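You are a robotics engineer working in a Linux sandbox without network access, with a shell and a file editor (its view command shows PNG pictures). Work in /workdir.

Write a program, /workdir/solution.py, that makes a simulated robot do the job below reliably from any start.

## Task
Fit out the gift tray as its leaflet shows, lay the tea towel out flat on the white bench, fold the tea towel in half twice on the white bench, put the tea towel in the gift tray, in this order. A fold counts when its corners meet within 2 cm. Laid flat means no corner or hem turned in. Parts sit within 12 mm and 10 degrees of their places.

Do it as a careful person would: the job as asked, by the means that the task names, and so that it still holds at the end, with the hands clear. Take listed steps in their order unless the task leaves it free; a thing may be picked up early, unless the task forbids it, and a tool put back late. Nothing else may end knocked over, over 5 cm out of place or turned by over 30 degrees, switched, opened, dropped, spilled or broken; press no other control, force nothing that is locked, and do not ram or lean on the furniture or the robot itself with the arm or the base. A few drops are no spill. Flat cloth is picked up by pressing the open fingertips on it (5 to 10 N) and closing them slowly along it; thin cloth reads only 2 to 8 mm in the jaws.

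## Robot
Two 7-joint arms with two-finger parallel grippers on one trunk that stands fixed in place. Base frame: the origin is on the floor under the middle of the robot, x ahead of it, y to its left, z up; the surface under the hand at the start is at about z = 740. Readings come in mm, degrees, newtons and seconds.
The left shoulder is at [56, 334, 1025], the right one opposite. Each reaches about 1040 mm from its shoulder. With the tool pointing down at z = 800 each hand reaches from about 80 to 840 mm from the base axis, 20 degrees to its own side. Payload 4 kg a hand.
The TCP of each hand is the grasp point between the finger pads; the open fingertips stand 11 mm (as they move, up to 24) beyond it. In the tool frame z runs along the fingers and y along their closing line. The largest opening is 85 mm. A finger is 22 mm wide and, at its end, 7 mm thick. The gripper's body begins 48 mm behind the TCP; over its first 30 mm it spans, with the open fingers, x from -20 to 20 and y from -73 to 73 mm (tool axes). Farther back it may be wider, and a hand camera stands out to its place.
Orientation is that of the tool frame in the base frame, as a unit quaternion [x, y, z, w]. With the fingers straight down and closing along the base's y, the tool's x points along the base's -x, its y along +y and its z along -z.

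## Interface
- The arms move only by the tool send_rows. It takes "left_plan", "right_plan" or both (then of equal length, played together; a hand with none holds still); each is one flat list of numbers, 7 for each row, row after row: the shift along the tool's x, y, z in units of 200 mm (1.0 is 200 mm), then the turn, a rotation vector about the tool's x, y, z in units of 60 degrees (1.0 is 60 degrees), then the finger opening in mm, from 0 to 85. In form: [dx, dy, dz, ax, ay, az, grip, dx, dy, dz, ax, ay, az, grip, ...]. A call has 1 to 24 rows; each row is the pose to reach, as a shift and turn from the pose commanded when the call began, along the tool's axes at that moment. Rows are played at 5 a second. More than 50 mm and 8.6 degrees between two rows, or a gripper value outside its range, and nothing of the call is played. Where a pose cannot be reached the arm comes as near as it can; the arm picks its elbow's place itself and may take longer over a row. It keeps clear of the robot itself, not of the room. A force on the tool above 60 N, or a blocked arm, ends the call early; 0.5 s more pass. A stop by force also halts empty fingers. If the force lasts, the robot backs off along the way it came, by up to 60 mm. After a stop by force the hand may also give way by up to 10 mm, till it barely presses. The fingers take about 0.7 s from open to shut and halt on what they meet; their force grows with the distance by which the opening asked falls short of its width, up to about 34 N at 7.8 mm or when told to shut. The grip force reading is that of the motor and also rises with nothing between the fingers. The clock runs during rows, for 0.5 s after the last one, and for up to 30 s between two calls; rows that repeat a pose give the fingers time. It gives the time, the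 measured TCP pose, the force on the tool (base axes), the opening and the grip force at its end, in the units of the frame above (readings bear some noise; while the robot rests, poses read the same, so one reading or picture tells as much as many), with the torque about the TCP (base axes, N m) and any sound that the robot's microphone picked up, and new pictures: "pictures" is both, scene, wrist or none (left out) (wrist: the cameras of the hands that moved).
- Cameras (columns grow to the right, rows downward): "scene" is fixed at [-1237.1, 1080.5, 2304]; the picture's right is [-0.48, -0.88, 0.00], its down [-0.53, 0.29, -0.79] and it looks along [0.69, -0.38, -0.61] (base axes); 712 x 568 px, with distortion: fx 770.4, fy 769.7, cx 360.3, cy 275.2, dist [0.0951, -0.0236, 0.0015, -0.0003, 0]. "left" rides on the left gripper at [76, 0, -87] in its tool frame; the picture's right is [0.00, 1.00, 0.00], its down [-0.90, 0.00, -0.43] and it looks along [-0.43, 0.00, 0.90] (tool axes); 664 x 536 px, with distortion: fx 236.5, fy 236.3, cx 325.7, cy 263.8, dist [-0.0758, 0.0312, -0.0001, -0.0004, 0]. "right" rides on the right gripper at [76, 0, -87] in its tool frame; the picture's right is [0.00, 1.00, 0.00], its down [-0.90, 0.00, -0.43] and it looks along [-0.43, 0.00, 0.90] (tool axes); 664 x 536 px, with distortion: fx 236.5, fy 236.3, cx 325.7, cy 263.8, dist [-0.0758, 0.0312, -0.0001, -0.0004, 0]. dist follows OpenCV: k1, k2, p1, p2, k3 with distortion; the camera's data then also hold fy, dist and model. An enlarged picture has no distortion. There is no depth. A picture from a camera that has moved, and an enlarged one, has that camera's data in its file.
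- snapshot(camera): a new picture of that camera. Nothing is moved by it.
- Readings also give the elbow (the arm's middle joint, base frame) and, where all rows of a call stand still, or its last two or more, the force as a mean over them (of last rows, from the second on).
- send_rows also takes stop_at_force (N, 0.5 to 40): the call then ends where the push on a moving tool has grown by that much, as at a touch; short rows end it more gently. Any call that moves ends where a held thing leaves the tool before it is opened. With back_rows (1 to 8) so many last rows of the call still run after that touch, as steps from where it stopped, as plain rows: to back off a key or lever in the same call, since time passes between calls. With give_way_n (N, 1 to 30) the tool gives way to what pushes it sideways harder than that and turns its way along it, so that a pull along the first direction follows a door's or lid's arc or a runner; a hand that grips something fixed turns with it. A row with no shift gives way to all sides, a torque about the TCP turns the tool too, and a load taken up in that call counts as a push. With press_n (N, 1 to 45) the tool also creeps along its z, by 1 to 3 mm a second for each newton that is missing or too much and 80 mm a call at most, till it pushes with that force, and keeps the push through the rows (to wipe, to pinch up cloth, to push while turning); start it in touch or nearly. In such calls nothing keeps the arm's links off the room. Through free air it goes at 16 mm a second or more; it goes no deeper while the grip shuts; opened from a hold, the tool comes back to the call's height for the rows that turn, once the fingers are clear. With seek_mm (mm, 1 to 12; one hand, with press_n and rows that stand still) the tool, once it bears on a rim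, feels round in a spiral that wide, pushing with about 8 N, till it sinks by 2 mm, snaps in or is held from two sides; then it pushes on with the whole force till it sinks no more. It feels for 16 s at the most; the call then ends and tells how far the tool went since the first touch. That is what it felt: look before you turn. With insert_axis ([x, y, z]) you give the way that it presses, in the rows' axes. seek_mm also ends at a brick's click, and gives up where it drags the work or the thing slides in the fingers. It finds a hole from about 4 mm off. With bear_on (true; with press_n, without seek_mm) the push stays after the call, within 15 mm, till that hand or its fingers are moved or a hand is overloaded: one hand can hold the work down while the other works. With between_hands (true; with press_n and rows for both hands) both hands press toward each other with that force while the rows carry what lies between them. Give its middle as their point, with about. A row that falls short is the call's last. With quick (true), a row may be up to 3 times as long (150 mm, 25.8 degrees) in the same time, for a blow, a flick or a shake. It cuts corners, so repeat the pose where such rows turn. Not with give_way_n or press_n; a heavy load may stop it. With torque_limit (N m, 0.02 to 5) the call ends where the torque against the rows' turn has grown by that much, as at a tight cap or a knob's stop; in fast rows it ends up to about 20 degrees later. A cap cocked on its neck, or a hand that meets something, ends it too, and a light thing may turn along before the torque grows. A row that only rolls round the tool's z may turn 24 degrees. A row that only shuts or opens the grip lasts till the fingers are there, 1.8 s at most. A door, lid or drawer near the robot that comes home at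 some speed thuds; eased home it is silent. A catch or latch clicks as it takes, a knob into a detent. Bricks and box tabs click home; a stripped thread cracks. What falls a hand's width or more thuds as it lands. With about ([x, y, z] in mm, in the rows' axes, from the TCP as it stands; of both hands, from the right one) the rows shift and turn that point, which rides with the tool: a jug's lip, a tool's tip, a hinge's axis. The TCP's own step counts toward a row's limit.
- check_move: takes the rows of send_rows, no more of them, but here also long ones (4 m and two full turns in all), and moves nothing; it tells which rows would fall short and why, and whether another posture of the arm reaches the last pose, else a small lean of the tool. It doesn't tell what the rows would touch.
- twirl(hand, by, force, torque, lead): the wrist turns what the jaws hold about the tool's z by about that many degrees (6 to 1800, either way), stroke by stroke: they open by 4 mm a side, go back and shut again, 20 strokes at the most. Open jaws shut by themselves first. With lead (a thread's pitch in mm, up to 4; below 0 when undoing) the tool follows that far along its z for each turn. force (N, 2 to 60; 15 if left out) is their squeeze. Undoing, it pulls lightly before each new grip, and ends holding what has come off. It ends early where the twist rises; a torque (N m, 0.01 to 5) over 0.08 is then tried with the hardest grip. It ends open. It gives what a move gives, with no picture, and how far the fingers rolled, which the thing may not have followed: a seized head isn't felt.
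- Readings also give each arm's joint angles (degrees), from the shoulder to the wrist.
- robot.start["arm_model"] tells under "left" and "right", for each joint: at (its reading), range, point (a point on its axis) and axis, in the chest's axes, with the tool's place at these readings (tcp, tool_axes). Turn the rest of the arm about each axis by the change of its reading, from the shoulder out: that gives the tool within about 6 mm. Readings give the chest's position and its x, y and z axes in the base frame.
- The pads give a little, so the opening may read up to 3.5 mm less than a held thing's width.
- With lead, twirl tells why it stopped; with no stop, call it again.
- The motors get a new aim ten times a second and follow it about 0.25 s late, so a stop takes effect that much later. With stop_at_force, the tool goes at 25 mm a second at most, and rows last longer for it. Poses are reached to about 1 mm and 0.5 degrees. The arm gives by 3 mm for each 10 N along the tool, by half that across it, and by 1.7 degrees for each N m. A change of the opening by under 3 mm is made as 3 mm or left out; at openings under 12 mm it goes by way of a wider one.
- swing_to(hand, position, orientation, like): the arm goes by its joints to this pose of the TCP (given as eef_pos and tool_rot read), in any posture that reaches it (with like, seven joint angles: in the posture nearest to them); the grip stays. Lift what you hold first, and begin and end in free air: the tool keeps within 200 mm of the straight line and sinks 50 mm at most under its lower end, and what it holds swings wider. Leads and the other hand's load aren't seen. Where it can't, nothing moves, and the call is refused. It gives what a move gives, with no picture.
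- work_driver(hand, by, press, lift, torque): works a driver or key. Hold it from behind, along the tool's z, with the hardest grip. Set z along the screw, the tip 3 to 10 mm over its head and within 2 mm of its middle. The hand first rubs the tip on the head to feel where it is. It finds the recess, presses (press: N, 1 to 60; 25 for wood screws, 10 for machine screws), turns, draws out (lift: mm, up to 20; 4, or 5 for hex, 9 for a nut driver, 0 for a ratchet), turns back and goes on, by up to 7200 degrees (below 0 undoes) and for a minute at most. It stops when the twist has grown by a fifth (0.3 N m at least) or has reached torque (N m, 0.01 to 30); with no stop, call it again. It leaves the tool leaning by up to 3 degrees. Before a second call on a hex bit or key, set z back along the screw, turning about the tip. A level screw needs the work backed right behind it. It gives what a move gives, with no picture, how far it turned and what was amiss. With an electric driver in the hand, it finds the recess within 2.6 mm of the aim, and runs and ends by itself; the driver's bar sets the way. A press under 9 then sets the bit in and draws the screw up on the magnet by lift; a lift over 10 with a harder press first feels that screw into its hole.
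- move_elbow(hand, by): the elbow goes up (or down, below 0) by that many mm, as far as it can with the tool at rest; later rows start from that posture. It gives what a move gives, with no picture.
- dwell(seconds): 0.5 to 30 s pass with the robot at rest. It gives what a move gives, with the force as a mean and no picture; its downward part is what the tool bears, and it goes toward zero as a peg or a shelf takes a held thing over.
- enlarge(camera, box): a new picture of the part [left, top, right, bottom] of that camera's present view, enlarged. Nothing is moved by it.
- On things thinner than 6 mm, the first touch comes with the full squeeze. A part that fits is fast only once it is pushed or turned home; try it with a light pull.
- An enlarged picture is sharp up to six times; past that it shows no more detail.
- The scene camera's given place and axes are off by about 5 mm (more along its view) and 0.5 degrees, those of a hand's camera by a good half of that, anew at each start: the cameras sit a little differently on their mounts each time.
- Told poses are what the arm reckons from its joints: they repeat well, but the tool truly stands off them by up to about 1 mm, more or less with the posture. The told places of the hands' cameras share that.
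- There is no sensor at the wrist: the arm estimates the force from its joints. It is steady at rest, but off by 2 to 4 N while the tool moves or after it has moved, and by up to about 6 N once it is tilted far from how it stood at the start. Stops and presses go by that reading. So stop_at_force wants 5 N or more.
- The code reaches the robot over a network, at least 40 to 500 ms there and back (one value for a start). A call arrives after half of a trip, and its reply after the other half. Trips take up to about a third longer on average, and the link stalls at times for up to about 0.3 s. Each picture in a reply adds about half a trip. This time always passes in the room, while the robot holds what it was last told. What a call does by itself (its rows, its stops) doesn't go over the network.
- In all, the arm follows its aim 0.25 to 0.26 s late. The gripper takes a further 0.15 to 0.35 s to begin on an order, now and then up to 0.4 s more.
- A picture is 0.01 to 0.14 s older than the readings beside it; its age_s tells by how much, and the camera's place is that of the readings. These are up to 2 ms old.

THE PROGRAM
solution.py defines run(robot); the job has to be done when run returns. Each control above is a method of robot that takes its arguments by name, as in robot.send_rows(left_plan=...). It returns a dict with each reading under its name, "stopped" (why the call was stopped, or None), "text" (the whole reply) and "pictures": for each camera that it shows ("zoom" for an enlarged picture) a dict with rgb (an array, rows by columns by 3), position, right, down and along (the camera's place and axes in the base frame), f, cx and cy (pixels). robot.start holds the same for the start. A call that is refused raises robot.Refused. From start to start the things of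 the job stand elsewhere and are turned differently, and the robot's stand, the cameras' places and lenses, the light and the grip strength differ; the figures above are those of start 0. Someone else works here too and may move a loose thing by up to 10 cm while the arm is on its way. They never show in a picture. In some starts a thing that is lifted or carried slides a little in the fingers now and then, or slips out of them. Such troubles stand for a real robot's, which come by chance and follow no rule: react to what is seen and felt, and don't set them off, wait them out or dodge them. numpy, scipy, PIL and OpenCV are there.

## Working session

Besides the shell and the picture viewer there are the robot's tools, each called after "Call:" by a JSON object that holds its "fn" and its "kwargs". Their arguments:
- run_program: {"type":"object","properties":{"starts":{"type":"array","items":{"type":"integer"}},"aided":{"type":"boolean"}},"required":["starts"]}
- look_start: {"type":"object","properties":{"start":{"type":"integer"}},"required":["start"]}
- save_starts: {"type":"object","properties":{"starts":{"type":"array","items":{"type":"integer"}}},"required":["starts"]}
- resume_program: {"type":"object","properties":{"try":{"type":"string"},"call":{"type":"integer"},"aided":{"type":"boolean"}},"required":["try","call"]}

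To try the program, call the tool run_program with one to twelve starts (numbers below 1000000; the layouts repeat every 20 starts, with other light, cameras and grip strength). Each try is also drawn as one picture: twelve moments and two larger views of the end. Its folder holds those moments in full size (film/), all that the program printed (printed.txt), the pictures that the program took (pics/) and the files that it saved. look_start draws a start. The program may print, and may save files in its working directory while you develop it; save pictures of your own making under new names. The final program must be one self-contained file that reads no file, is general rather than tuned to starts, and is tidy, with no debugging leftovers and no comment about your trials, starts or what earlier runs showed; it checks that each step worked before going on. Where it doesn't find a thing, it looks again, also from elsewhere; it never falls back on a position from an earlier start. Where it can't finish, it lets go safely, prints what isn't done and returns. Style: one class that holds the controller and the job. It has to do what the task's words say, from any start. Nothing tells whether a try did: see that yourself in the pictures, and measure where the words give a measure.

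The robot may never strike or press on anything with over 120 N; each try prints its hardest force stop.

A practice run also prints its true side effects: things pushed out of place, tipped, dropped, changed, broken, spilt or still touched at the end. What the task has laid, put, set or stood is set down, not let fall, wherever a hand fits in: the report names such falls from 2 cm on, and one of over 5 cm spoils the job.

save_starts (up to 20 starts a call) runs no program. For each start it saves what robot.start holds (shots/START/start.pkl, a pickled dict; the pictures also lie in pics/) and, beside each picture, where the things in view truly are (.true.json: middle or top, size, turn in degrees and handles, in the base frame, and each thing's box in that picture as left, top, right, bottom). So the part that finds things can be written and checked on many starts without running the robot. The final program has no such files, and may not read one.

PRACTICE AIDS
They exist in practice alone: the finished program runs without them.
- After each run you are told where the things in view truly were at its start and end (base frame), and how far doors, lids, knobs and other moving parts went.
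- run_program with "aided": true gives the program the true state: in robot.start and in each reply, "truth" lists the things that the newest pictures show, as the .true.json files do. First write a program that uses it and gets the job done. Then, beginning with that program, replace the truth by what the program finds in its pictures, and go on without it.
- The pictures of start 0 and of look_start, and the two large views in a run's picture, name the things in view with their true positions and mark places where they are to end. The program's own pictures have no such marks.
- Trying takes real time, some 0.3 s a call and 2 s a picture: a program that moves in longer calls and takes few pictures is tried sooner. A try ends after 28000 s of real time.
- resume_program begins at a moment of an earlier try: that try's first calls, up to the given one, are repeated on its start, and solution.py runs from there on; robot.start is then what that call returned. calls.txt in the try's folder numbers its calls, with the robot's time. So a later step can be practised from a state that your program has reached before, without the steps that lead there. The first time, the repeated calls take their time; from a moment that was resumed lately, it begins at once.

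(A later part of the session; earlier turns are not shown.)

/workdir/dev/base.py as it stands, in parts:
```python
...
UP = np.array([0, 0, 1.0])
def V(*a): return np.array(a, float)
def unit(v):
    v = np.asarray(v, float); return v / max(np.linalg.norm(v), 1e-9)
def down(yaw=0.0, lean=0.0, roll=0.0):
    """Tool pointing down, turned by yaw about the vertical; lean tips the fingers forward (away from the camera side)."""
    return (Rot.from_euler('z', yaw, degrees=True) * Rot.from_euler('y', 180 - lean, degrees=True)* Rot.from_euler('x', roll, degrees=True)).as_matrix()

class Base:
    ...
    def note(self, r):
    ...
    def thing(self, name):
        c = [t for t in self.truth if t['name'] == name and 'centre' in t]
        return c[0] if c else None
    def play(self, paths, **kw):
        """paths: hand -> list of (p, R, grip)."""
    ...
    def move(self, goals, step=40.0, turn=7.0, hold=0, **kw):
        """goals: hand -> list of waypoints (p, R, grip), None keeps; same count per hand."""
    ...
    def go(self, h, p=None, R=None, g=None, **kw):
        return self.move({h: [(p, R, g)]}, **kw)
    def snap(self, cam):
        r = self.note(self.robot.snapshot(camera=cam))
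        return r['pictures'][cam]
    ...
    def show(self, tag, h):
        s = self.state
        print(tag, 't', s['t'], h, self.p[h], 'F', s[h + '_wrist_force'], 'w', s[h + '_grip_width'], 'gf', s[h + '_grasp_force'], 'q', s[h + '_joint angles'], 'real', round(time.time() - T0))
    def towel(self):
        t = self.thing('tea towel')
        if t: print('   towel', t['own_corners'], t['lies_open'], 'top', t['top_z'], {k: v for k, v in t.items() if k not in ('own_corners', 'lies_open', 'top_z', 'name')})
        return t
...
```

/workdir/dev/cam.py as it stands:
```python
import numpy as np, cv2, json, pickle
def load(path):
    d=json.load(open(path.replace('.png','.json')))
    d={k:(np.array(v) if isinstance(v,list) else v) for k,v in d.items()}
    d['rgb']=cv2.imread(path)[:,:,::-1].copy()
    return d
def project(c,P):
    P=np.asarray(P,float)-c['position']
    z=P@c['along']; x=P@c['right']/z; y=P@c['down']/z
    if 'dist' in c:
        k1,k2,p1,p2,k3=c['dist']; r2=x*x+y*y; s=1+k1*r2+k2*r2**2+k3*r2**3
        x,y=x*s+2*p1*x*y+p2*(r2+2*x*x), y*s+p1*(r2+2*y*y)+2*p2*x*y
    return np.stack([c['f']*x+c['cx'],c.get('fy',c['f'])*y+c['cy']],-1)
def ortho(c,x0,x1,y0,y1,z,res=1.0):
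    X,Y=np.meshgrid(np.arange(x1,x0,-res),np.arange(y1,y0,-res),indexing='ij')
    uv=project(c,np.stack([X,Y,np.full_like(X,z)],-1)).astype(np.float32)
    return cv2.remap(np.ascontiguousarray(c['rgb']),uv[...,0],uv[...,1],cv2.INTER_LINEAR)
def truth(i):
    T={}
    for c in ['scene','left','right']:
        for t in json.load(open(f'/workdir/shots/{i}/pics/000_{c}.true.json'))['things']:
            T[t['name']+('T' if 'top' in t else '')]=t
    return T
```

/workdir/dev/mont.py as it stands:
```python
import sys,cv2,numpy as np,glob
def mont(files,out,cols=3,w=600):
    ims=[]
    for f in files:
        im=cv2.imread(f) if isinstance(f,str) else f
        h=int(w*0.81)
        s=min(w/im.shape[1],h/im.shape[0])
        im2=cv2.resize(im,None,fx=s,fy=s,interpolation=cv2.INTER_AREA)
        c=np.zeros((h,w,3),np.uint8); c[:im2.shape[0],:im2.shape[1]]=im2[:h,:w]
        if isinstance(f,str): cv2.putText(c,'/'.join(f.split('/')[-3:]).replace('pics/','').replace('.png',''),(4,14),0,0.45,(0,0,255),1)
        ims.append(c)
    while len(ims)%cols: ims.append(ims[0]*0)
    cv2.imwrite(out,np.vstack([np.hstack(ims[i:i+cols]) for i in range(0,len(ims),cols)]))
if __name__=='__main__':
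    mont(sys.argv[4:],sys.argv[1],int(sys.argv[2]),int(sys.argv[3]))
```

```bash
cd /workdir/dev; cat > kin.py <<'EOF'
import numpy as np, pickle
from scipy.spatial.transform import Rotation as Rot
from scipy.optimize import least_squares
d=pickle.load(open('/workdir/shots/0/start.pkl','rb'))
def fk(h,q):
    m=d['arm_model'][h]; R=np.eye(3); t=np.zeros(3); pts=[]
    for a,p,q0,qi in zip(m['axis'],m['point'],m['at'],q):
        pts.append(R@np.array(p)+t)
        Ri=Rot.from_rotvec(np.array(a)/np.linalg.norm(a)*np.radians(qi-q0)).as_matrix()
        t=t+R@(np.array(p)-Ri@p); R=R@Ri
    c=np.array(d['chest position'])
    return R@np.array(m['tcp'])+t+c, R@np.array(m['tool_axes']).T, np.array(pts)+c
if __name__=='__main__':
    np.set_printoptions(precision=2,suppress=True)
    for h in ('left','right'):
        for q in ([0,20,0,90,0,70,0],[0,20,0,90,0,70,90],[30,20,0,90,0,70,90],[0,0,0,2,0,0,0]):
            p,R,pts=fk(h,q); print(h,q,p,'x',R[:,0],'z',R[:,2]); 
        print(pts)
    print(fk('right',[-33.5, 36.1, -91.1, 117.9, 34.0, 21.6, 175.4])[2])
EOF
python3 kin.py
cat >> base.py <<'EOF'
SH = {'left': V(60, 330, 1025), 'right': V(60, -330, 1025)}
def fits(h, p, R):
    w = p - 310 * R[:, 2] - SH[h]
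    d = np.linalg.norm(w)
    if not 262 < d < 712: return False
    a = (421 ** 2 - 314 ** 2 + d * d) / (2 * d)
    u = w / d
    e = a * u + np.sqrt(max(421 ** 2 - a * a, 0)) * unit(UP - u[2] * u)
    return unit(w - e) @ R[:, 2] > np.cos(np.radians(108))
def at(h, tip, yaw, lean0=0.0):
    """Pose that puts the fingertips at tip, leaning as little off lean0 as reach allows."""
    for dl in sorted(range(-80, 81, 2), key=abs):
        R = down(yaw, lean0 + dl)
        p = tip - 23.5 * R[:, 2]
        if fits(h, p, R): return p, R
    print('no reach', h, tip, yaw)
    R = down(yaw, lean0)
    return tip - 23.5 * R[:, 2], R
LOG = open('log.txt', 'w')
_print = print
def print(*a):
    _print(*a, file=LOG, flush=True)
EOF
sed -i "s/, {k: v for k, v in t.items() if k not in ('own_corners', 'lies_open', 'top_z', 'name')})/)/; s/t\['own_corners'\], t\['lies/np.array(t['own_corners'],int).tolist(), t['lies/" base.py
cat > e3.py <<'EOF'
class Job(Base):
    def tip(self, h): return self.p[h] + 23.5 * self.R[h][:, 2]
    def pinch(self, spots, opening=40):
        up, low = {}, {}
        for h, (xy, yaw) in spots.items():
            p, R = at(h, V(xy[0], xy[1], 747), yaw)
            p = p + UP * 11 * abs(R[2, 0])
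            up[h] = [(p + UP * 110, R, opening), (p, R, opening)]
        self.move(up)
        r = self.play({h: [(self.p[h], self.R[h], opening)] * 4 + [(self.p[h], self.R[h], g) for g in np.linspace(opening, 0, 4)[1:]] + [(self.p[h], self.R[h], 0)] for h in spots}, press_n=7)
        for h in spots: self.show('pinched', h); print('   lean', np.degrees(np.arccos(-self.R[h][2, 2])).round())
    def top(self, h, x, y, z=1100):
        yaw = 90 if h == 'left' else -90
        self.go(h, *at(h, V(x, y, z - 24), yaw, -10), 85)
        self.snap(h)
    def carry(self, ways, **kw):
        yaw = {'left': 90, 'right': -90}
        return self.move({h: [at(h, V(*w), yaw[h]) for w in ws] for h, ws in ways.items()}, **kw)
    def corners(self): return np.array(self.towel()['own_corners'])
    def run(self):
        tray = np.array(self.thing('gift tray')['centre'])
        X, Y = tray[0] - 195, tray[1] + 135
        c = self.corners(); m = np.array(self.thing('tea towel')['centre'])
        for h, s in (('left', 1), ('right', -1)):
            p, R = at(h, V(420, s * 330 - 100 * s, 1050), 90 * s)
            r = self.note(self.robot.swing_to(hand=h, position=p.tolist(), orientation=Rot.from_matrix(R).as_quat().tolist(), like=[0, 20, 0, 90, 0, 70, 90]))
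            self.show('ready', h)
        k = 3
        for attempt in range(3):
            c = self.corners(); m = np.array(self.thing('tea towel')['centre'])
            self.pinch({'left': (c[k, :2] + 15 * unit((m - c[k])[:2]), 90)})
            t = self.tip('left')
            self.carry({'left': [(t[0], t[1], 900), (X + 170, Y + 60, 1290)]}, hold=3)
            self.show('hang', 'left')
            c = self.corners(); k2 = int(np.argmin(c[:, 2])); L = 1290 - c[k2, 2]
            print('hang', L, k2)
            if L > 450: break
            self.carry({'left': [(X + 170, Y + 50, 745 + L), (X + 170, Y + 50 + L, 760)]}, step=30)
            self.go('left', g=40); self.top('left', X + 170, Y + 200)
            k = k2
        self.carry({'left': [(X + 170, Y + 50, 745 + L), (X + 170, Y + 370, 745 + L - 300)]}, step=30)
        self.top('right', X + 170, Y + 0, 1000)
        c = self.corners()
        self.pinch({'right': (c[k2, :2] + V(0, 22), -90)})
        t = self.tip('right')
        self.carry({'right': [(t[0], t[1], 900), (X + 60, Y + 20, 1020)], 'left': [(X + 170, Y + 400, 1020), (X + 60, Y + 480, 1100)]}, hold=3)
        self.show('diag', 'left'); self.show('diag', 'right')
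        self.snap('scene'); self.corners()
        self.carry({'right': [(X + 300, Y + 30, 770)], 'left': [(X + 300, Y + 490, 850)]}, step=25)
        self.go('right', g=40)
        self.top('right', X + 150, Y + 100, 1050)
        c = self.corners()
        b = {0: 1, 1: 0, 2: 3, 3: 2}[k]
        m = np.array(self.thing('tea towel')['centre'])
        self.pinch({'right': (c[b, :2] + V(22, 0), -90)})
        t = self.tip('right')
        self.carry({'right': [(t[0] + 50, t[1], 900), (X + 300, Y + 50, 1080)], 'left': [(X + 300, Y + 450, 950), (X + 300, Y + 430, 1080)]}, hold=3)
        self.show('edge', 'left'); self.show('edge', 'right')
        self.snap('scene'); self.corners()
        self.carry({'right': [(X + 320, Y + 50, 1030), (X + 40, Y + 50, 755)], 'left': [(X + 320, Y + 430, 1030), (X + 40, Y + 430, 755)]}, step=25)
        self.show('laid', 'left'); self.show('laid', 'right'); self.corners()
        self.move({h: [(None, None, 40), (self.p[h] + UP * 100,)] for h in self.p})
        self.carry({'right': [(400, -100, 1050)], 'left': [(X + 170, Y + 300, 1000)]})
        self.top('left', X + 170, Y + 260, 1150)
        self.corners()
        self.show('end', 'left')
def run(robot):
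    Job(robot).run()
EOF
cat base.py e3.py > ../solution.py
```

```text
left [0, 20, 0, 90, 0, 70, 0] [ 499.32  328.6  1003.27] x [ 1. -0.  0.] z [ 0. -0. -1.]
left [0, 20, 0, 90, 0, 70, 90] [ 499.3   328.67 1003.27] x [-0. -1.  0.] z [ 0. -0. -1.]
left [30, 20, 0, 90, 0, 70, 90] [ 439.73  109.21 1003.27] x [-0.5  -0.87  0.  ] z [ 0. -0. -1.]
left [0, 0, 0, 2, 0, 0, 0] [  81.66  328.66 2069.05] x [-1.    0.    0.03] z [ 0.03 -0.    1.  ]
[[  60.    330.1   896.4 ]
 [  59.99  335.48 1024.8 ]
 [  60.02  341.84 1235.19]
 [  59.98  335.39 1445.57]
 [  67.27  329.12 1653.87]
 [  70.86  328.89 1759.73]
 [  76.68  328.7  1927.13]]
right [0, 20, 0, 90, 0, 70, 0] [ 499.31 -328.49 1003.13] x [ 1. -0. -0.] z [-0.  0. -1.]
right [0, 20, 0, 90, 0, 70, 90] [ 499.31 -328.55 1003.13] x [0. 1. 0.] z [-0.  0. -1.]
right [30, 20, 0, 90, 0, 70, 90] [ 439.78 -109.07 1003.13] x [-0.5   0.87  0.  ] z [-0.  0. -1.]
right [0, 0, 0, 2, 0, 0, 0] [  81.78 -328.5  2068.99] x [-1.    0.    0.03] z [ 0.03 -0.    1.  ]
[[  60.   -329.9   896.4 ]
 [  59.97 -335.31 1024.8 ]
 [  59.99 -341.66 1235.23]
 [  60.02 -335.31 1445.53]
 [  67.23 -328.94 1653.87]
 [  71.   -328.69 1759.68]
 [  76.79 -328.52 1926.98]]
[[  60.   -329.9   896.4 ]
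 [  56.99 -334.4  1024.8 ]
 [ 156.89 -408.12 1194.81]
 [ 255.89 -473.75 1368.48]
 [ 302.95 -284.12 1295.53]
 [ 328.78 -189.14 1256.51]
 [ 355.48  -69.79 1142.21]]
```

Call:
{"fn": "run_program", "kwargs": {"starts": [17,0,3,11], "aided": true}}

```text
start 17: the program ran to its end; ended at 121 s after 41 calls; force stops 0; side effects: none; picture: runs/005_start17/film.png
truly, at the start (base frame, mm): purple card divider middle [453.0, 518.0, 767.0], turned -89.0 degrees; pink notelet box middle [305.0, 628.0, 767.0], turned 0.0 degrees; blue seal box middle [602.0, 574.0, 767.0], turned -113.0 degrees; yellow peg box middle [472.0, 568.0, 767.0], turned 9.0 degrees; tea towel middle [457.0, 187.0, 758.0], its own corners [[418.0, 261.0, 741.0], [351.0, 130.0, 741.0], [570.0, 156.0, 742.0], [472.0, 316.0, 745.0]], 27% lying open; white bench top [630.0, 180.0, 740.0], turned -90.0 degrees; gift tray top [430.0, -162.0, 744.0], turned -90.0 degrees; gift tray middle [430.0, -130.0, 755.0], turned -90.0 degrees; gift set leaflet middle [746.0, 218.0, 873.0], turned -104.0 degrees; gift parts board middle [452.0, 563.0, 748.0], turned -89.0 degrees
truly, at the end (base frame, mm): purple card divider middle [453.0, 518.0, 767.0], turned -89.0 degrees; pink notelet box middle [305.0, 628.0, 767.0], turned 0.0 degrees; blue seal box middle [602.0, 574.0, 767.0], turned -113.0 degrees; yellow peg box middle [472.0, 568.0, 767.0], turned 9.0 degrees; tea towel middle [339.0, 225.0, 746.0], its own corners [[295.0, 447.0, 759.0], [239.0, 79.0, 741.0], [543.0, 50.0, 741.0], [288.0, 185.0, 741.0]], 47% lying open; white bench top [630.0, 180.0, 740.0], turned -90.0 degrees; gift tray top [430.0, -162.0, 744.0], turned -90.0 degrees; gift tray middle [430.0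, -130.0, 755.0], turned -90.0 degrees

start 0: the program ran to its end; ended at 73 s after 25 calls; force stops 0; side effects: none; picture: runs/005_start0/film.png
truly, at the start (base frame, mm): purple card divider middle [435.0, 565.0, 767.0], turned -90.0 degrees; pink notelet box middle [294.0, 671.0, 767.0], turned 38.0 degrees; blue seal box middle [546.0, 678.0, 767.0], turned -105.0 degrees; yellow peg box middle [435.0, 655.0, 767.0], turned 71.0 degrees; tea towel middle [421.0, 298.0, 757.0], its own corners [[379.0, 374.0, 741.0], [311.0, 245.0, 741.0], [547.0, 250.0, 741.0], [455.0, 422.0, 741.0]], 27% lying open; white bench top [630.0, 230.0, 740.0], turned -90.0 degrees; gift tray top [430.0, -112.0, 744.0], turned -90.0 degrees; gift tray middle [430.0, -80.0, 755.0], turned -90.0 degrees; gift set leaflet middle [752.0, 215.0, 873.0], turned -77.0 degrees; gift parts board middle [435.0, 610.0, 748.0], turned -90.0 degrees
truly, at the end (base frame, mm): purple card divider middle [435.0, 565.0, 767.0], turned -90.0 degrees; pink notelet box middle [294.0, 671.0, 767.0], turned 38.0 degrees; blue seal box middle [546.0, 678.0, 767.0], turned -105.0 degrees; yellow peg box middle [435.0, 655.0, 767.0], turned 71.0 degrees; tea towel middle [316.0, 236.0, 751.0], its own corners [[440.0, 252.0, 743.0], [395.0, 56.0, 764.0], [279.0, 118.0, 741.0], [242.0, 466.0, 750.0]], 38% lying open; white bench top [630.0, 230.0, 740.0], turned -90.0 degrees; gift tray top [430.0, -112.0, 744.0], turned -90.0 degrees; gift tray middle [430.0, -80.0, 755.0], turned -90.0 degrees
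solution.py:125: RuntimeWarning: invalid value encountered in arccos
  for h in spots: self.show('pinched', h); print('   lean', np.degrees(np.arccos(-self.R[h][2, 2])).round())

start 3: the program ran to its end; ended at 84 s after 25 calls; force stops 0; side effects: none; picture: runs/005_start3/film.png
truly, at the start (base frame, mm): purple card divider middle [390.0, 653.0, 767.0], turned -90.0 degrees; pink notelet box middle [252.0, 717.0, 767.0], turned -72.0 degrees; blue seal box middle [549.0, 777.0, 766.0], turned 9.0 degrees; yellow peg box middle [455.0, 711.0, 767.0], turned -50.0 degrees; tea towel middle [476.0, 426.0, 760.0], its own corners [[461.0, 511.0, 741.0], [356.0, 417.0, 741.0], [591.0, 390.0, 754.0], [513.0, 546.0, 756.0]], 27% lying open; white bench top [580.0, 330.0, 740.0], turned -90.0 degrees; gift tray top [380.0, -12.0, 744.0], turned -90.0 degrees; gift tray middle [380.0, 20.0, 755.0], turned -90.0 degrees; gift set leaflet middle [683.0, 383.0, 873.0], turned -98.0 degrees; gift parts board middle [390.0, 698.0, 748.0], turned -90.0 degrees
truly, at the end (base frame, mm): purple card divider middle [390.0, 653.0, 767.0], turned -90.0 degrees; pink notelet box middle [252.0, 717.0, 767.0], turned -72.0 degrees; blue seal box middle [549.0, 777.0, 766.0], turned 9.0 degrees; yellow peg box middle [455.0, 711.0, 767.0], turned -50.0 degrees; tea towel middle [333.0, 383.0, 744.0], its own corners [[455.0, 610.0, 742.0], [466.0, 179.0, 741.0], [187.0, 181.0, 744.0], [209.0, 590.0, 755.0]], 86% lying open; white bench top [580.0, 330.0, 740.0], turned -90.0 degrees; gift tray top [380.0, -12.0, 744.0], turned -90.0 degrees; gift tray middle [380.0, 20.0, 755.0], turned -90.0 degrees

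start 11: the program ran to its end; ended at 84 s after 26 calls; force stops 0; side effects: none; picture: runs/005_start11/film.png
truly, at the start (base frame, mm): purple card divider middle [498.0, 581.0, 767.0], turned -87.0 degrees; pink notelet box middle [386.0, 673.0, 767.0], turned -22.0 degrees; blue seal box middle [637.0, 655.0, 767.0], turned -112.0 degrees; yellow peg box middle [510.0, 682.0, 767.0], turned 85.0 degrees; tea towel middle [563.0, 305.0, 755.0], its own corners [[542.0, 392.0, 741.0], [435.0, 292.0, 741.0], [684.0, 249.0, 741.0], [631.0, 422.0, 743.0]], 30% lying open; white bench top [680.0, 230.0, 740.0], turned -90.0 degrees; gift tray top [480.0, -112.0, 744.0], turned -90.0 degrees; gift tray middle [480.0, -80.0, 755.0], turned -90.0 degrees; gift set leaflet middle [805.0, 112.0, 873.0], turned -87.0 degrees; gift parts board middle [496.0, 626.0, 748.0], turned -87.0 degrees
truly, at the end (base frame, mm): purple card divider middle [498.0, 581.0, 767.0], turned -87.0 degrees; pink notelet box middle [386.0, 673.0, 767.0], turned -22.0 degrees; blue seal box middle [637.0, 655.0, 767.0], turned -112.0 degrees; yellow peg box middle [510.0, 682.0, 767.0], turned 85.0 degrees; tea towel middle [471.0, 466.0, 756.0], its own corners [[515.0, 512.0, 742.0], [455.0, 322.0, 741.0], [397.0, 574.0, 754.0], [306.0, 496.0, 756.0]], 29% lying open; white bench top [680.0, 230.0, 740.0], turned -90.0 degrees; gift tray top [480.0, -111.0, 744.0], turned -90.0 degrees; gift tray middle [480.0, -80.0, 755.0], turned -90.0 degrees
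```

```bash
cd /workdir; for d in runs/005*; do echo $d; cut -c1-130 $d/log.txt; done; python3 dev/mont.py v/m.png 6 330 $(for d in runs/005*; do ls $d/pics/*.png | tail -n +4 | tail -n 6; done)
```

```text
runs/005_start0
   towel [[379, 374, 741], [311, 245, 741], [547, 250, 741], [455, 422, 741]] 0.27 top 796.0
ready t 4.6 left [ 419.7  229.9 1073.3] F [-0.2, 1.1, 1.5] w 85.3 gf 0.1 q [11.9, 8.9, -3.9, 91.8, 0.4, 79.3, 74.3] real 5
ready t 8.6 right [ 420.  -229.6 1073.7] F [-1.8, 1.6, -0.1] w 85.3 gf 0.0 q [15.1, 8.8, -0.1, 91.7, -0.2, 79.4, 75.2] real 8
   towel [[379, 374, 741], [311, 245, 741], [547, 250, 741], [455, 422, 741]] 0.27 top 796.0
pinched t 15.4 left [451.  408.7 764.1] F [-0.6, 0.5, 7.3] w 2.1 gf 34.1 q [-10.3, 38.2, 1.9, 115.6, -2.6, 26.3, 104.1] real 23
   lean nan
hang t 20.2 left [ 405.2  125.9 1306.4] F [0.6, -0.2, -1.0] w 1.7 gf 33.5 q [-1.0, 8.6, -9.9, 57.5, -31.4, 106.1, 70.0] real 39
   towel [[425, -3, 1034], [470, 59, 827], [425, 86, 940], [391, 102, 1295]] 0.12 top 1309.0
hang 463.0 1
   towel [[326, 284, 741], [489, 56, 741], [423, 197, 741], [393, 413, 910]] 0.28 top 927.0
pinched t 39.3 right [490.6  81.6 765.9] F [-0.5, -1.6, 7.4] w 3.1 gf 4.3 q [40.6, 55.0, -5.8, 72.9, 5.8, 51.7, 42.6] real 93
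   lean 1.0
  stopped: stopped in row 3 (right hand): the held thing left the tool; the commanded pose is now the measured one
  short right 260.7 [489.3  80.7 869.8] [ 295.    75.  1043.5] 
  short left 182.0 [ 406.2  446.6 1009.8] [ 295.   535.  1123.5] 
diag t 40.7 left [ 406.2  446.6 1009.8] F [-0.6, 0.2, -0.1] w 2.1 gf 34.2 q [-14.0, 9.9, 5.6, 102.5, -1.0, 67.5, 110.1] real 99
diag t 40.7 right [489.3  80.7 869.8] F [-1.2, 0.3, -0.5] w 0.0 gf 27.5 q [40.4, 47.6, -6.8, 67.1, 5.6, 65.7, 42.8] real 99
   towel [[320, 385, 741], [497, 82, 741], [404, 221, 753], [393, 434, 989]] 0.28 top 1006.0
   towel [[330, 397, 741], [486, 96, 741], [399, 234, 757], [521, 528, 850]] 0.42 top 869.0
pinched t 55.4 right [420.7 237.1 766. ] F [-3.4, -0.7, 7.0] w 2.1 gf 34.1 q [54.5, 65.6, -8.0, 48.2, 7.8, 66.2, 29.4] real 147
   lean 1.0
  short right 5.9 [ 535.7   99.2 1097.2] [ 535.   100.1 1103. ] 
edge t 59.0 left [ 535.6  484.4 1103.2] F [0.2, 0.2, 1.8] w 1.7 gf 33.9 q [-14.7, 26.1, 6.1, 62.0, -2.7, 91.9, 109.9] real 163
edge t 59.0 right [ 535.7   99.2 1097.2] F [-0.8, 0.1, 1.3] w 2.1 gf 33.3 q [34.0, 46.0, -14.0, 29.7, 1.5, 97.6, 47.1] real 163
   towel [[499, 253, 878], [543, 24, 953], [535, 115, 1071], [522, 470, 1081]] 0.19 top 1099.0
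laid t 64.9 left [274.5 486.  779.6] F [1.0, 0.4, 1.5] w 1.7 gf 34.0 q [-34.6, 28.0, 2.3, 139.6, -5.2, 12.5, 131.9] real 183
laid t 64.9 right [275.4 106.5 777.1] F [-0.2, -0.3, 0.5] w 2.1 gf 33.9 q [57.6, 43.8, -9.2, 97.8, 9.9, 38.9, 17.9] real 183
   towel [[439, 252, 743], [399, 56, 767], [274, 117, 748], [261, 472, 757]] 0.37 top 784.0
   towel [[440, 252, 743], [395, 56, 764], [279, 118, 741], [242, 466, 750]] 0.38 top 776.0
end t 71.9 left [ 404.6  319.4 1149.2] F [1.1, 0.3, -0.3] w 85.3 gf 0.1 q [-12.8, 4.6, -6.1, 83.6, -9.3, 92.8, 96.3] real 195
runs/005_start11
   towel [[542, 392, 741], [435, 292, 741], [684, 249, 741], [631, 422, 743]] 0.3 top 806.0
ready t 12.3 left [ 420.5  230.2 1073.1] F [1.5, 1.1, -2.1] w 85.3 gf 0.1 q [14.4, 9.1, -1.0, 91.5, 0.2, 79.7, 74.5] real 9
ready t 16.4 right [ 419.9 -229.5 1073.1] F [0.1, 1.2, 1.4] w 85.3 gf 0.1 q [10.0, 9.0, -6.7, 91.6, 1.3, 79.4, 73.4] real 13
   towel [[542, 392, 741], [435, 292, 741], [684, 249, 741], [631, 422, 743]] 0.3 top 806.0
pinched t 27.1 left [625.  408.5 765.3] F [-1.5, -0.4, 7.0] w 2.0 gf 16.0 q [-7.4, 52.4, 1.4, 78.7, -1.7, 49.0, 99.4] real 35
   lean 0.0
  short left 5.5 [ 452.2  127.9 1304.4] [ 455.   128.8 1309. ] 
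hang t 31.7 left [ 452.2  127.9 1304.4] F [0.9, 0.1, -1.8] w 2.0 gf 15.9 q [-4.5, 14.3, -11.5, 53.2, -34.0, 104.7, 72.0] real 51
   towel [[492, 161, 1021], [453, 71, 819], [511, 179, 943], [452, 133, 1285]] 0.13 top 1311.0
hang 471.0 1
   towel [[450, 314, 741], [414, 37, 786], [471, 286, 741], [455, 440, 927]] 0.3 top 935.0
  short right 20.9 [415.5  59.  791.3] [414.   59.  770.5] 
  stopped: stopped in row 4 (right hand): the held thing left the tool; the commanded pose is now the measured one
pinched t 42.8 right [413.6  59.6 792.7] F [-2.0, 1.0, 0.6] w 40.0 gf 0.1 q [44.4, 45.8, -5.5, 88.2, 5.7, 46.5, 37.9] real 81
   lean 0.0
diag t 46.4 left [ 345.5  534.7 1123.7] F [2.2, -0.4, -0.8] w 2.0 gf 15.4 q [-30.7, 5.0, 5.9, 86.9, -0.7, 88.2, 126.9] real 90
diag t 46.4 right [ 345.4   75.6 1043.2] F [-1.1, 0.0, -0.3] w 0.0 gf 31.6 q [49.2, 26.6, -9.2, 72.8, 4.2, 80.9, 31.9] real 90
   towel [[282, 520, 826], [462, 353, 741], [278, 549, 737], [346, 551, 1111]] 0.22 top 1119.0
   towel [[370, 507, 742], [462, 353, 741], [267, 526, 688], [584, 563, 861]] 0.31 top 869.0
pinched t 63.8 right [292.2 528.4 766.9] F [0.9, 0.5, 8.2] w 0.4 gf 43.6 q [69.4, 80.4, -10.5, 24.0, -2.1, 42.7, 23.0] real 147
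   lean 35.0
  stopped: stopped in row 3 (right hand): the held thing left the tool; the commanded pose is now the measured one
  short right 557.5 [325.3 525.4 858.5] [ 585.    96.2 1101.8] 
  short left 163.5 [585.7 518.2 943.4] [ 585.   485.  1103.5] 
edge t 65.4 left [585.7 518.2 943.4] F [1.2, -0.5, -0.1] w 2.0 gf 15.5 q [-17.9, 38.2, 3.6, 70.9, -2.3, 70.8, 111.1] real 154
edge t 65.4 right [325.3 525.4 858.5] F [1.3, 0.8, -1.9] w 0.0 gf 35.0 q [64.5, 72.4, -14.8, 29.6, -4.0, 41.4, 27.9] real 154
   towel [[384, 508, 743], [461, 353, 741], [268, 556, 731], [586, 534, 931]] 0.32 top 939.0
laid t 75.8 left [324.7 486.1 779.1] F [1.3, -0.2, -0.1] w 2.0 gf 15.6 q [-30.0, 30.2, 1.0, 132.3, -1.5, 17.4, 122.3] real 194
laid t 75.8 right [324.9 105.5 778.8] F [-0.6, -0.7, -0.8] w 0.0 gf 35.7 q [53.1, 45.8, -9.1, 92.3, 9.9, 42.7, 23.2] real 194
   towel [[514, 512, 742], [455, 322, 741], [397, 574, 754], [325, 502, 767]] 0.28 top 806.0
   towel [[515, 512, 742], [455, 322, 741], [397, 574, 754], [306, 496, 756]] 0.29 top 806.0
end t 83.5 left [ 455.3  318.5 1149.1] F [0.1, 0.2, -2.2] w 84.8 gf 0.0 q [-11.9, 11.7, -7.2, 75.4, -8.7, 93.8, 94.4] real 208
runs/005_start17
   towel [[418, 261, 741], [351, 130, 741], [570, 156, 742], [472, 316, 745]] 0.27 top 808.0
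ready t 4.9 left [ 420.3  229.5 1073.2] F [-0.7, 0.0, -1.9] w 85.1 gf 0.1 q [11.2, 9.2, -5.0, 91.3, 0.8, 79.7, 73.8] real 5
ready t 9.2 right [ 420.1 -230.2 1073.2] F [0.1, -1.4, 0.8] w 85.1 gf 0.1 q [9.7, 9.1, -6.9, 91.6, 1.4, 79.4, 73.4] real 10
   towel [[418, 261, 741], [351, 130, 741], [570, 156, 742], [472, 316, 745]] 0.27 top 808.0
pinched t 15.4 left [470.6 300.8 763.6] F [-1.9, -0.7, 7.2] w 2.5 gf 21.1 q [2.9, 39.1, -1.1, 113.3, 0.9, 27.5, 85.4] real 22
   lean 0.0
hang t 19.8 left [ 404.3   73.8 1306.9] F [-1.2, -0.4, -1.8] w 2.5 gf 21.1 q [9.5, 11.9, -12.6, 51.1, -23.7, 105.1, 59.4] real 38
   towel [[396, 58, 1100], [472, 86, 858], [330, 9, 959], [404, 71, 1285]] 0.11 top 1326.0
hang 432.0 1
   towel [[404, 330, 741], [466, 95, 742], [341, 107, 744], [401, 501, 757]] 0.43 top 777.0
pinched t 41.0 left [463.6 109.3 767.5] F [-0.4, 1.9, 7.6] w 2.8 gf 8.0 q [23.7, 42.7, -7.3, 103.2, 8.8, 34.8, 53.9] real 92
   lean 0.0
hang t 45.0 left [ 404.7   78.8 1307.9] F [-1.6, 0.9, -3.7] w 2.8 gf 7.6 q [5.8, 11.9, -16.3, 51.4, -23.7, 105.1, 60.1] real 106
   towel [[390, 36, 844], [472, 69, 1143], [451, -1, 1239], [405, 91, 862]] 0.08 top 1309.0
hang 446.0 0
   towel [[353, 78, 750], [470, 342, 749], [386, 394, 752], [408, 135, 741]] 0.41 top 781.0
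pinched t 66.0 left [355.7  92.2 765.2] F [-1.9, -0.9, 5.3] w 4.8 gf 4.2 q [30.9, 37.5, -10.6, 119.0, 15.4, 24.6, 37.0] real 164
   lean 0.0
hang t 70.0 left [ 405.1   76.  1308.1] F [-2.5, -0.7, -2.8] w 1.7 gf 20.5 q [5.7, 12.2, -17.7, 50.9, -22.6, 104.9, 58.7] real 179
   towel [[405, 49, 1296], [475, 149, 917], [427, 38, 786], [405, 58, 993]] 0.09 top 1300.0
hang 504.0 2
   towel [[406, 357, 949], [444, 309, 741], [439, 42, 746], [400, 248, 764]] 0.28 top 969.0
pinched t 85.8 right [442.3  64.9 765.3] F [3.1, 0.9, 6.7] w 4.8 gf 4.6 q [42.3, 50.4, -6.1, 84.2, 6.5, 45.3, 39.4] real 225
   lean 0.0
diag t 88.8 left [ 295.3  485.3 1122.5] F [-0.6, -1.0, -2.7] w 1.7 gf 20.9 q [-25.3, -4.4, 8.0, 96.6, 0.2, 88.1, 123.4] real 237
diag t 88.8 right [ 293.6   25.3 1039.2] F [1.4, -0.1, -1.0] w 2.8 gf 20.6 q [47.9, 17.6, -11.7, 87.2, 3.6, 76.0, 29.9] real 237
   towel [[295, 467, 1099], [311, 248, 838], [293, 7, 1031], [259, 371, 849]] 0.12 top 1117.0
   towel [[536, 479, 851], [396, 259, 743], [565, 67, 753], [357, 383, 754]] 0.48 top 871.0
pinched t 105.3 right [420.4 261.3 765.2] F [2.1, 0.1, 7.3] w 2.5 gf 20.8 q [56.8, 68.8, -6.3, 40.7, 6.6, 70.0, 28.8] real 285
   lean 1.0
  short right 9.1 [ 533.1   60.9 1098.8] [ 535.    53.4 1103.4] 
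  short left 9.4 [ 535.1  425.7 1104.5] [ 535.   435.  1103.5] 
edge t 108.9 left [ 535.1  425.7 1104.5] F [-0.2, -13.3, -0.7] w 2.0 gf 20.8 q [-9.3, 24.0, 4.9, 65.2, -3.1, 91.2, 104.6] real 300
edge t 108.9 right [ 533.1   60.9 1098.8] F [0.3, 11.0, -2.4] w 2.5 gf 20.8 q [34.8, 45.7, -10.7, 28.5, 4.1, 103.6, 49.6] real 300
   towel [[535, 407, 1081], [520, 76, 1068], [551, 48, 801], [490, 176, 1005]] 0.17 top 1099.0
  short right 7.3 [279.   60.3 781.6] [275.   55.  778.5] 
laid t 113.5 left [271.6 439.7 777.9] F [-0.9, -21.8, -0.1] w 1.7 gf 21.1 q [-37.1, 28.7, -3.5, 140.8, -13.6, 15.0, 136.8] real 31
laid t 113.5 right [279.   60.3 781.6] F [0.9, 19.1, -2.2] w 2.5 gf 20.7 q [54.2, 39.6, -9.1, 106.8, 10.2, 33.0, 20.0] real 316
   towel [[272, 422, 758], [265, 76, 754], [547, 50, 741], [288, 180, 741]] 0.44 top 774.0
  short left 100.8 [272.  433.  777.3] [271.6 439.7 877.9] 
  short right 96.8 [281.1  66.3 785. ] [279.   60.3 881.6] 
  short right 21.1 [ 396.9 -119.6 1066.2] [ 400.  -100.  1073.5] 
  short left 15.9 [ 407.6  320.7 1022.9] [ 405.   305.  1023.5] 
   towel [[295, 447, 759], [239, 79, 741], [543, 50, 741], [288, 185, 741]] 0.47 top 773.0
end t 120.9 left [ 404.7  270.6 1149.9] F [-1.2, -0.7, -2.0] w 85.1 gf 0.1 q [-4.4, 4.2, -5.5, 84.0, -9.8, 91.4, 88.7] real 334
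runs/005_start3
   towel [[461, 511, 741], [356, 417, 741], [591, 390, 754], [513, 546, 756]] 0.27 top 807.0
ready t 12.1 left [ 420.1  229.9 1073.4] F [-1.3, 0.8, -1.5] w 85.3 gf 0.1 q [13.0, 9.0, -2.8, 91.6, 0.5, 79.5, 74.0] real 9
ready t 15.9 right [ 420. -230. 1074.] F [0.9, -0.2, 0.1] w 85.3 gf 0.0 q [15.8, 8.9, 0.8, 91.5, -0.3, 79.7, 75.0] real 12
   towel [[461, 511, 741], [356, 417, 741], [591, 390, 754], [513, 546, 756]] 0.27 top 807.0
pinched t 23.0 left [509.7 531.2 765.9] F [-0.3, 1.5, 6.2] w 2.0 gf 37.9 q [-21.7, 45.1, 4.3, 96.5, -5.1, 38.7, 118.7] real 27
   lean 0.0
no reach left [ 355.  215. 1290.] 90
  short left 39.5 [ 363.1  235.6 1280.8] [ 355.   215.  1313.5] 
hang t 27.4 left [ 363.1  235.6 1280.8] F [-0.6, 1.7, -0.5] w 2.0 gf 37.9 q [16.3, 5.2, -1.0, 57.1, 0.2, 117.5, 72.9] real 46
   towel [[329, 246, 1022], [408, 230, 787], [312, 156, 886], [363, 241, 1284]] 0.1 top 1284.0
hang 503.0 1
no reach left [ 355.  205. 1248.] 90
   towel [[347, 503, 750], [415, 212, 748], [352, 274, 748], [356, 530, 975]] 0.28 top 975.0
pinched t 41.8 right [415.3 237.2 766.2] F [1.8, -1.0, 7.1] w 2.4 gf 37.7 q [54.6, 65.2, -9.0, 49.3, 9.0, 65.7, 28.2] real 94
   lean 0.0
diag t 45.0 left [ 244.3  634.1 1123.6] F [-0.6, -3.1, -1.8] w 2.0 gf 37.7 q [-30.0, 5.6, 33.0, 87.1, -3.1, 88.3, 152.8] real 105
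diag t 45.0 right [ 243.6  175.7 1039.4] F [1.0, 3.6, 1.6] w 2.4 gf 37.3 q [63.6, 33.3, -12.3, 62.6, 6.7, 85.0, 15.6] real 105
   towel [[205, 532, 867], [244, 156, 1017], [232, 309, 906], [244, 639, 1127]] 0.18 top 1134.0
   towel [[354, 575, 741], [478, 178, 747], [369, 341, 741], [485, 650, 876]] 0.49 top 881.0
pinched t 68.2 right [392.  339.2 766.9] F [1.6, -1.6, 7.6] w 2.8 gf 8.3 q [59.5, 73.7, -11.2, 30.0, 7.5, 69.5, 25.4] real 181
   lean 8.0
edge t 71.6 left [ 485.3  585.7 1103.3] F [-0.5, 1.4, -1.5] w 2.0 gf 37.8 q [-15.6, 26.6, 27.8, 63.4, -11.8, 92.8, 130.3] real 192
edge t 71.6 right [ 484.5  198.5 1098.4] F [0.0, -0.5, 1.2] w 2.4 gf 7.6 q [41.0, 47.1, -18.0, 29.3, 2.1, 91.0, 38.7] real 192
   towel [[480, 606, 840], [456, 180, 802], [471, 191, 1068], [485, 591, 1107]] 0.17 top 1111.0
laid t 76.2 left [225.3 583.5 778.1] F [0.5, 0.1, -1.1] w 2.0 gf 38.0 q [-51.1, 30.1, 8.4, 133.3, -15.1, 17.3, 162.8] real 208
laid t 76.2 right [225.8 205.5 778.5] F [0.3, -0.2, 1.3] w 2.4 gf 7.6 q [67.1, 50.8, -10.4, 80.7, 11.1, 49.3, 9.0] real 208
   towel [[454, 610, 742], [466, 179, 741], [212, 188, 752], [225, 588, 782]] 0.81 top 786.0
   towel [[455, 610, 742], [466, 179, 741], [187, 181, 744], [209, 590, 755]] 0.86 top 772.0
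end t 83.2 left [ 354.8  419.5 1149.3] F [-0.5, 0.7, -1.5] w 84.8 gf 0.1 q [-24.8, 1.7, 1.2, 86.7, -8.9, 95.8, 115.8] real 220
```

View /workdir/v/m.png

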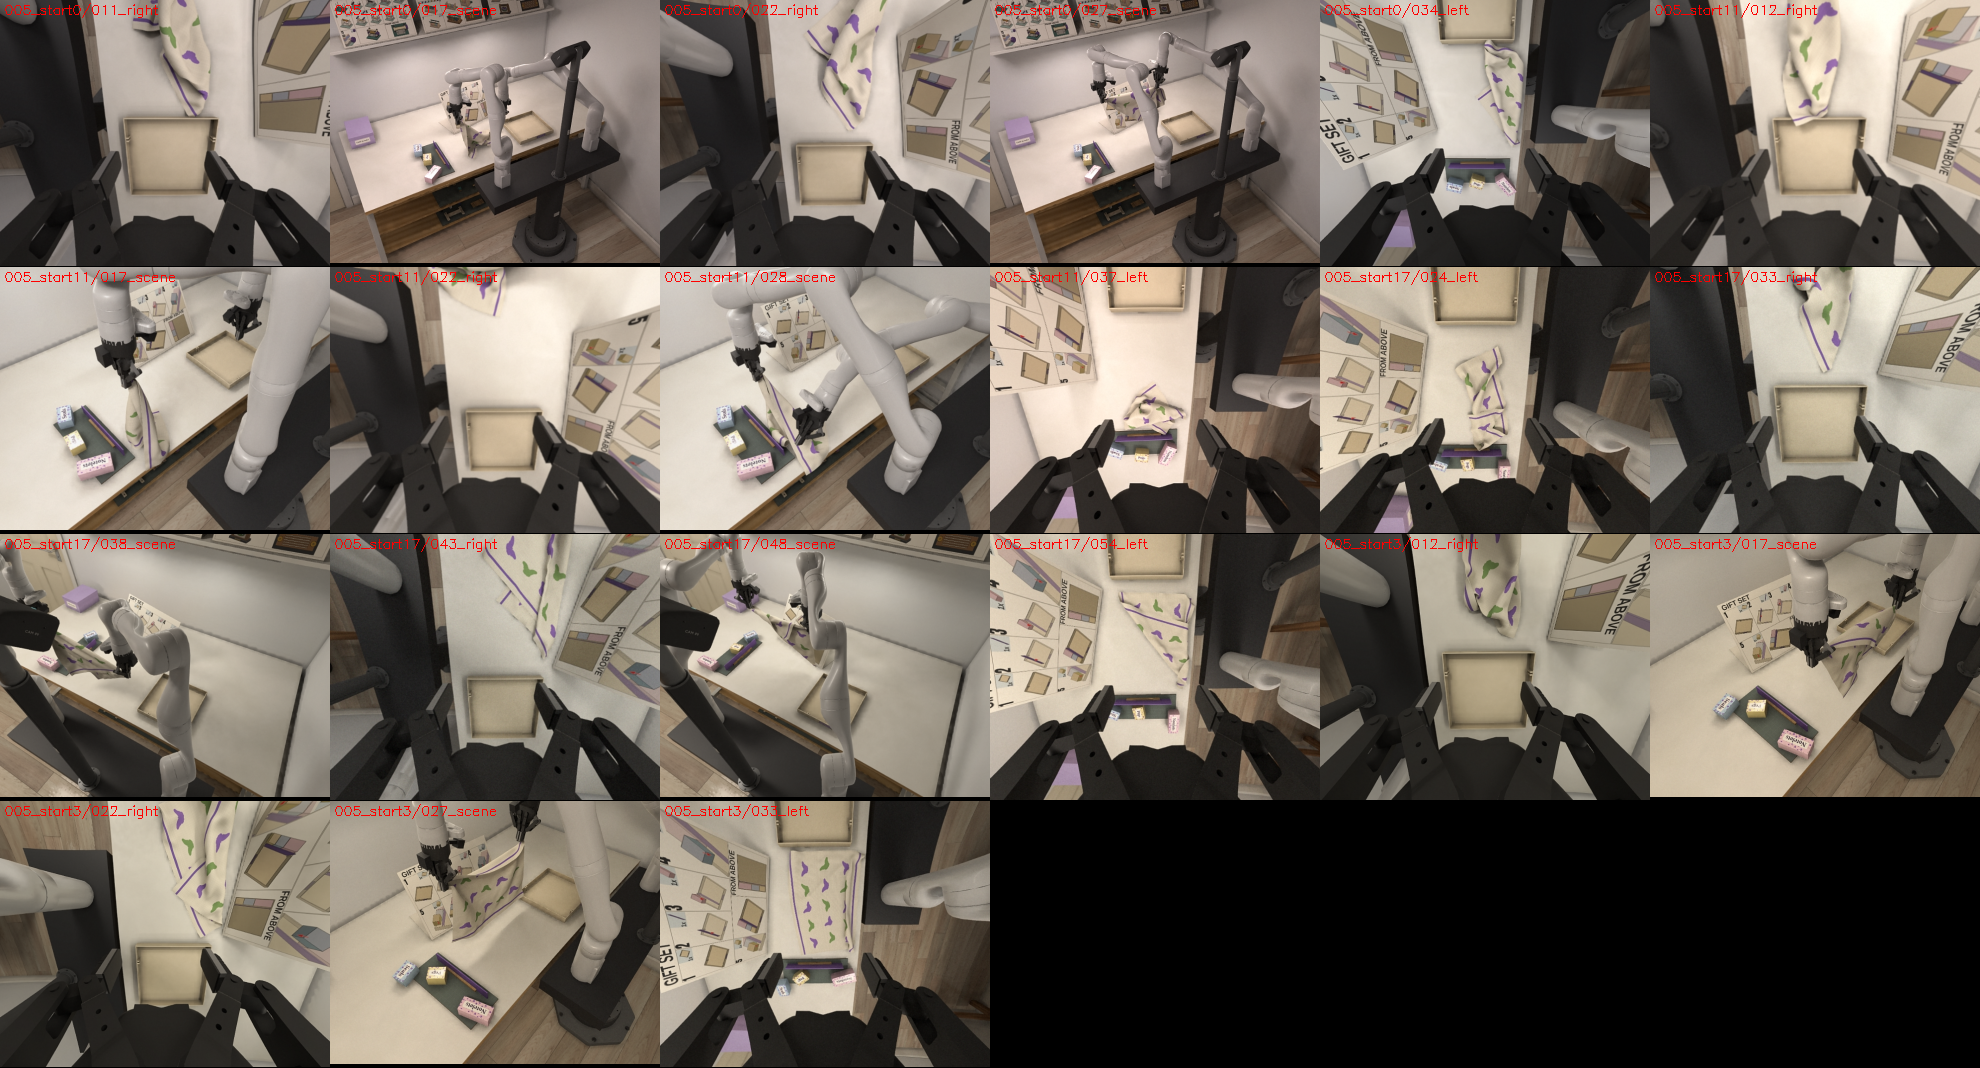

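```bash
cd /workdir/dev; python3 -c "
from cam import *
a=ortho(load('../runs/005_start3/pics/033_left.png'),140,560,120,680,741,0.7)
b=ortho(load('../runs/005_start17/pics/043_right.png'),190,610,-30,530,741,0.7)
c=load('../runs/005_start3/pics/022_right.png'); c=ortho(c,140,560,120,680,741,0.7)
d=ortho(load('../runs/005_start17/pics/054_left.png'),190,610,-30,530,741,0.7)
cv2.imwrite('../v/m.png',np.vstack([np.hstack([a,c]),np.hstack([b,d])])[...,::-1])
"
```

```text
(no output)
```

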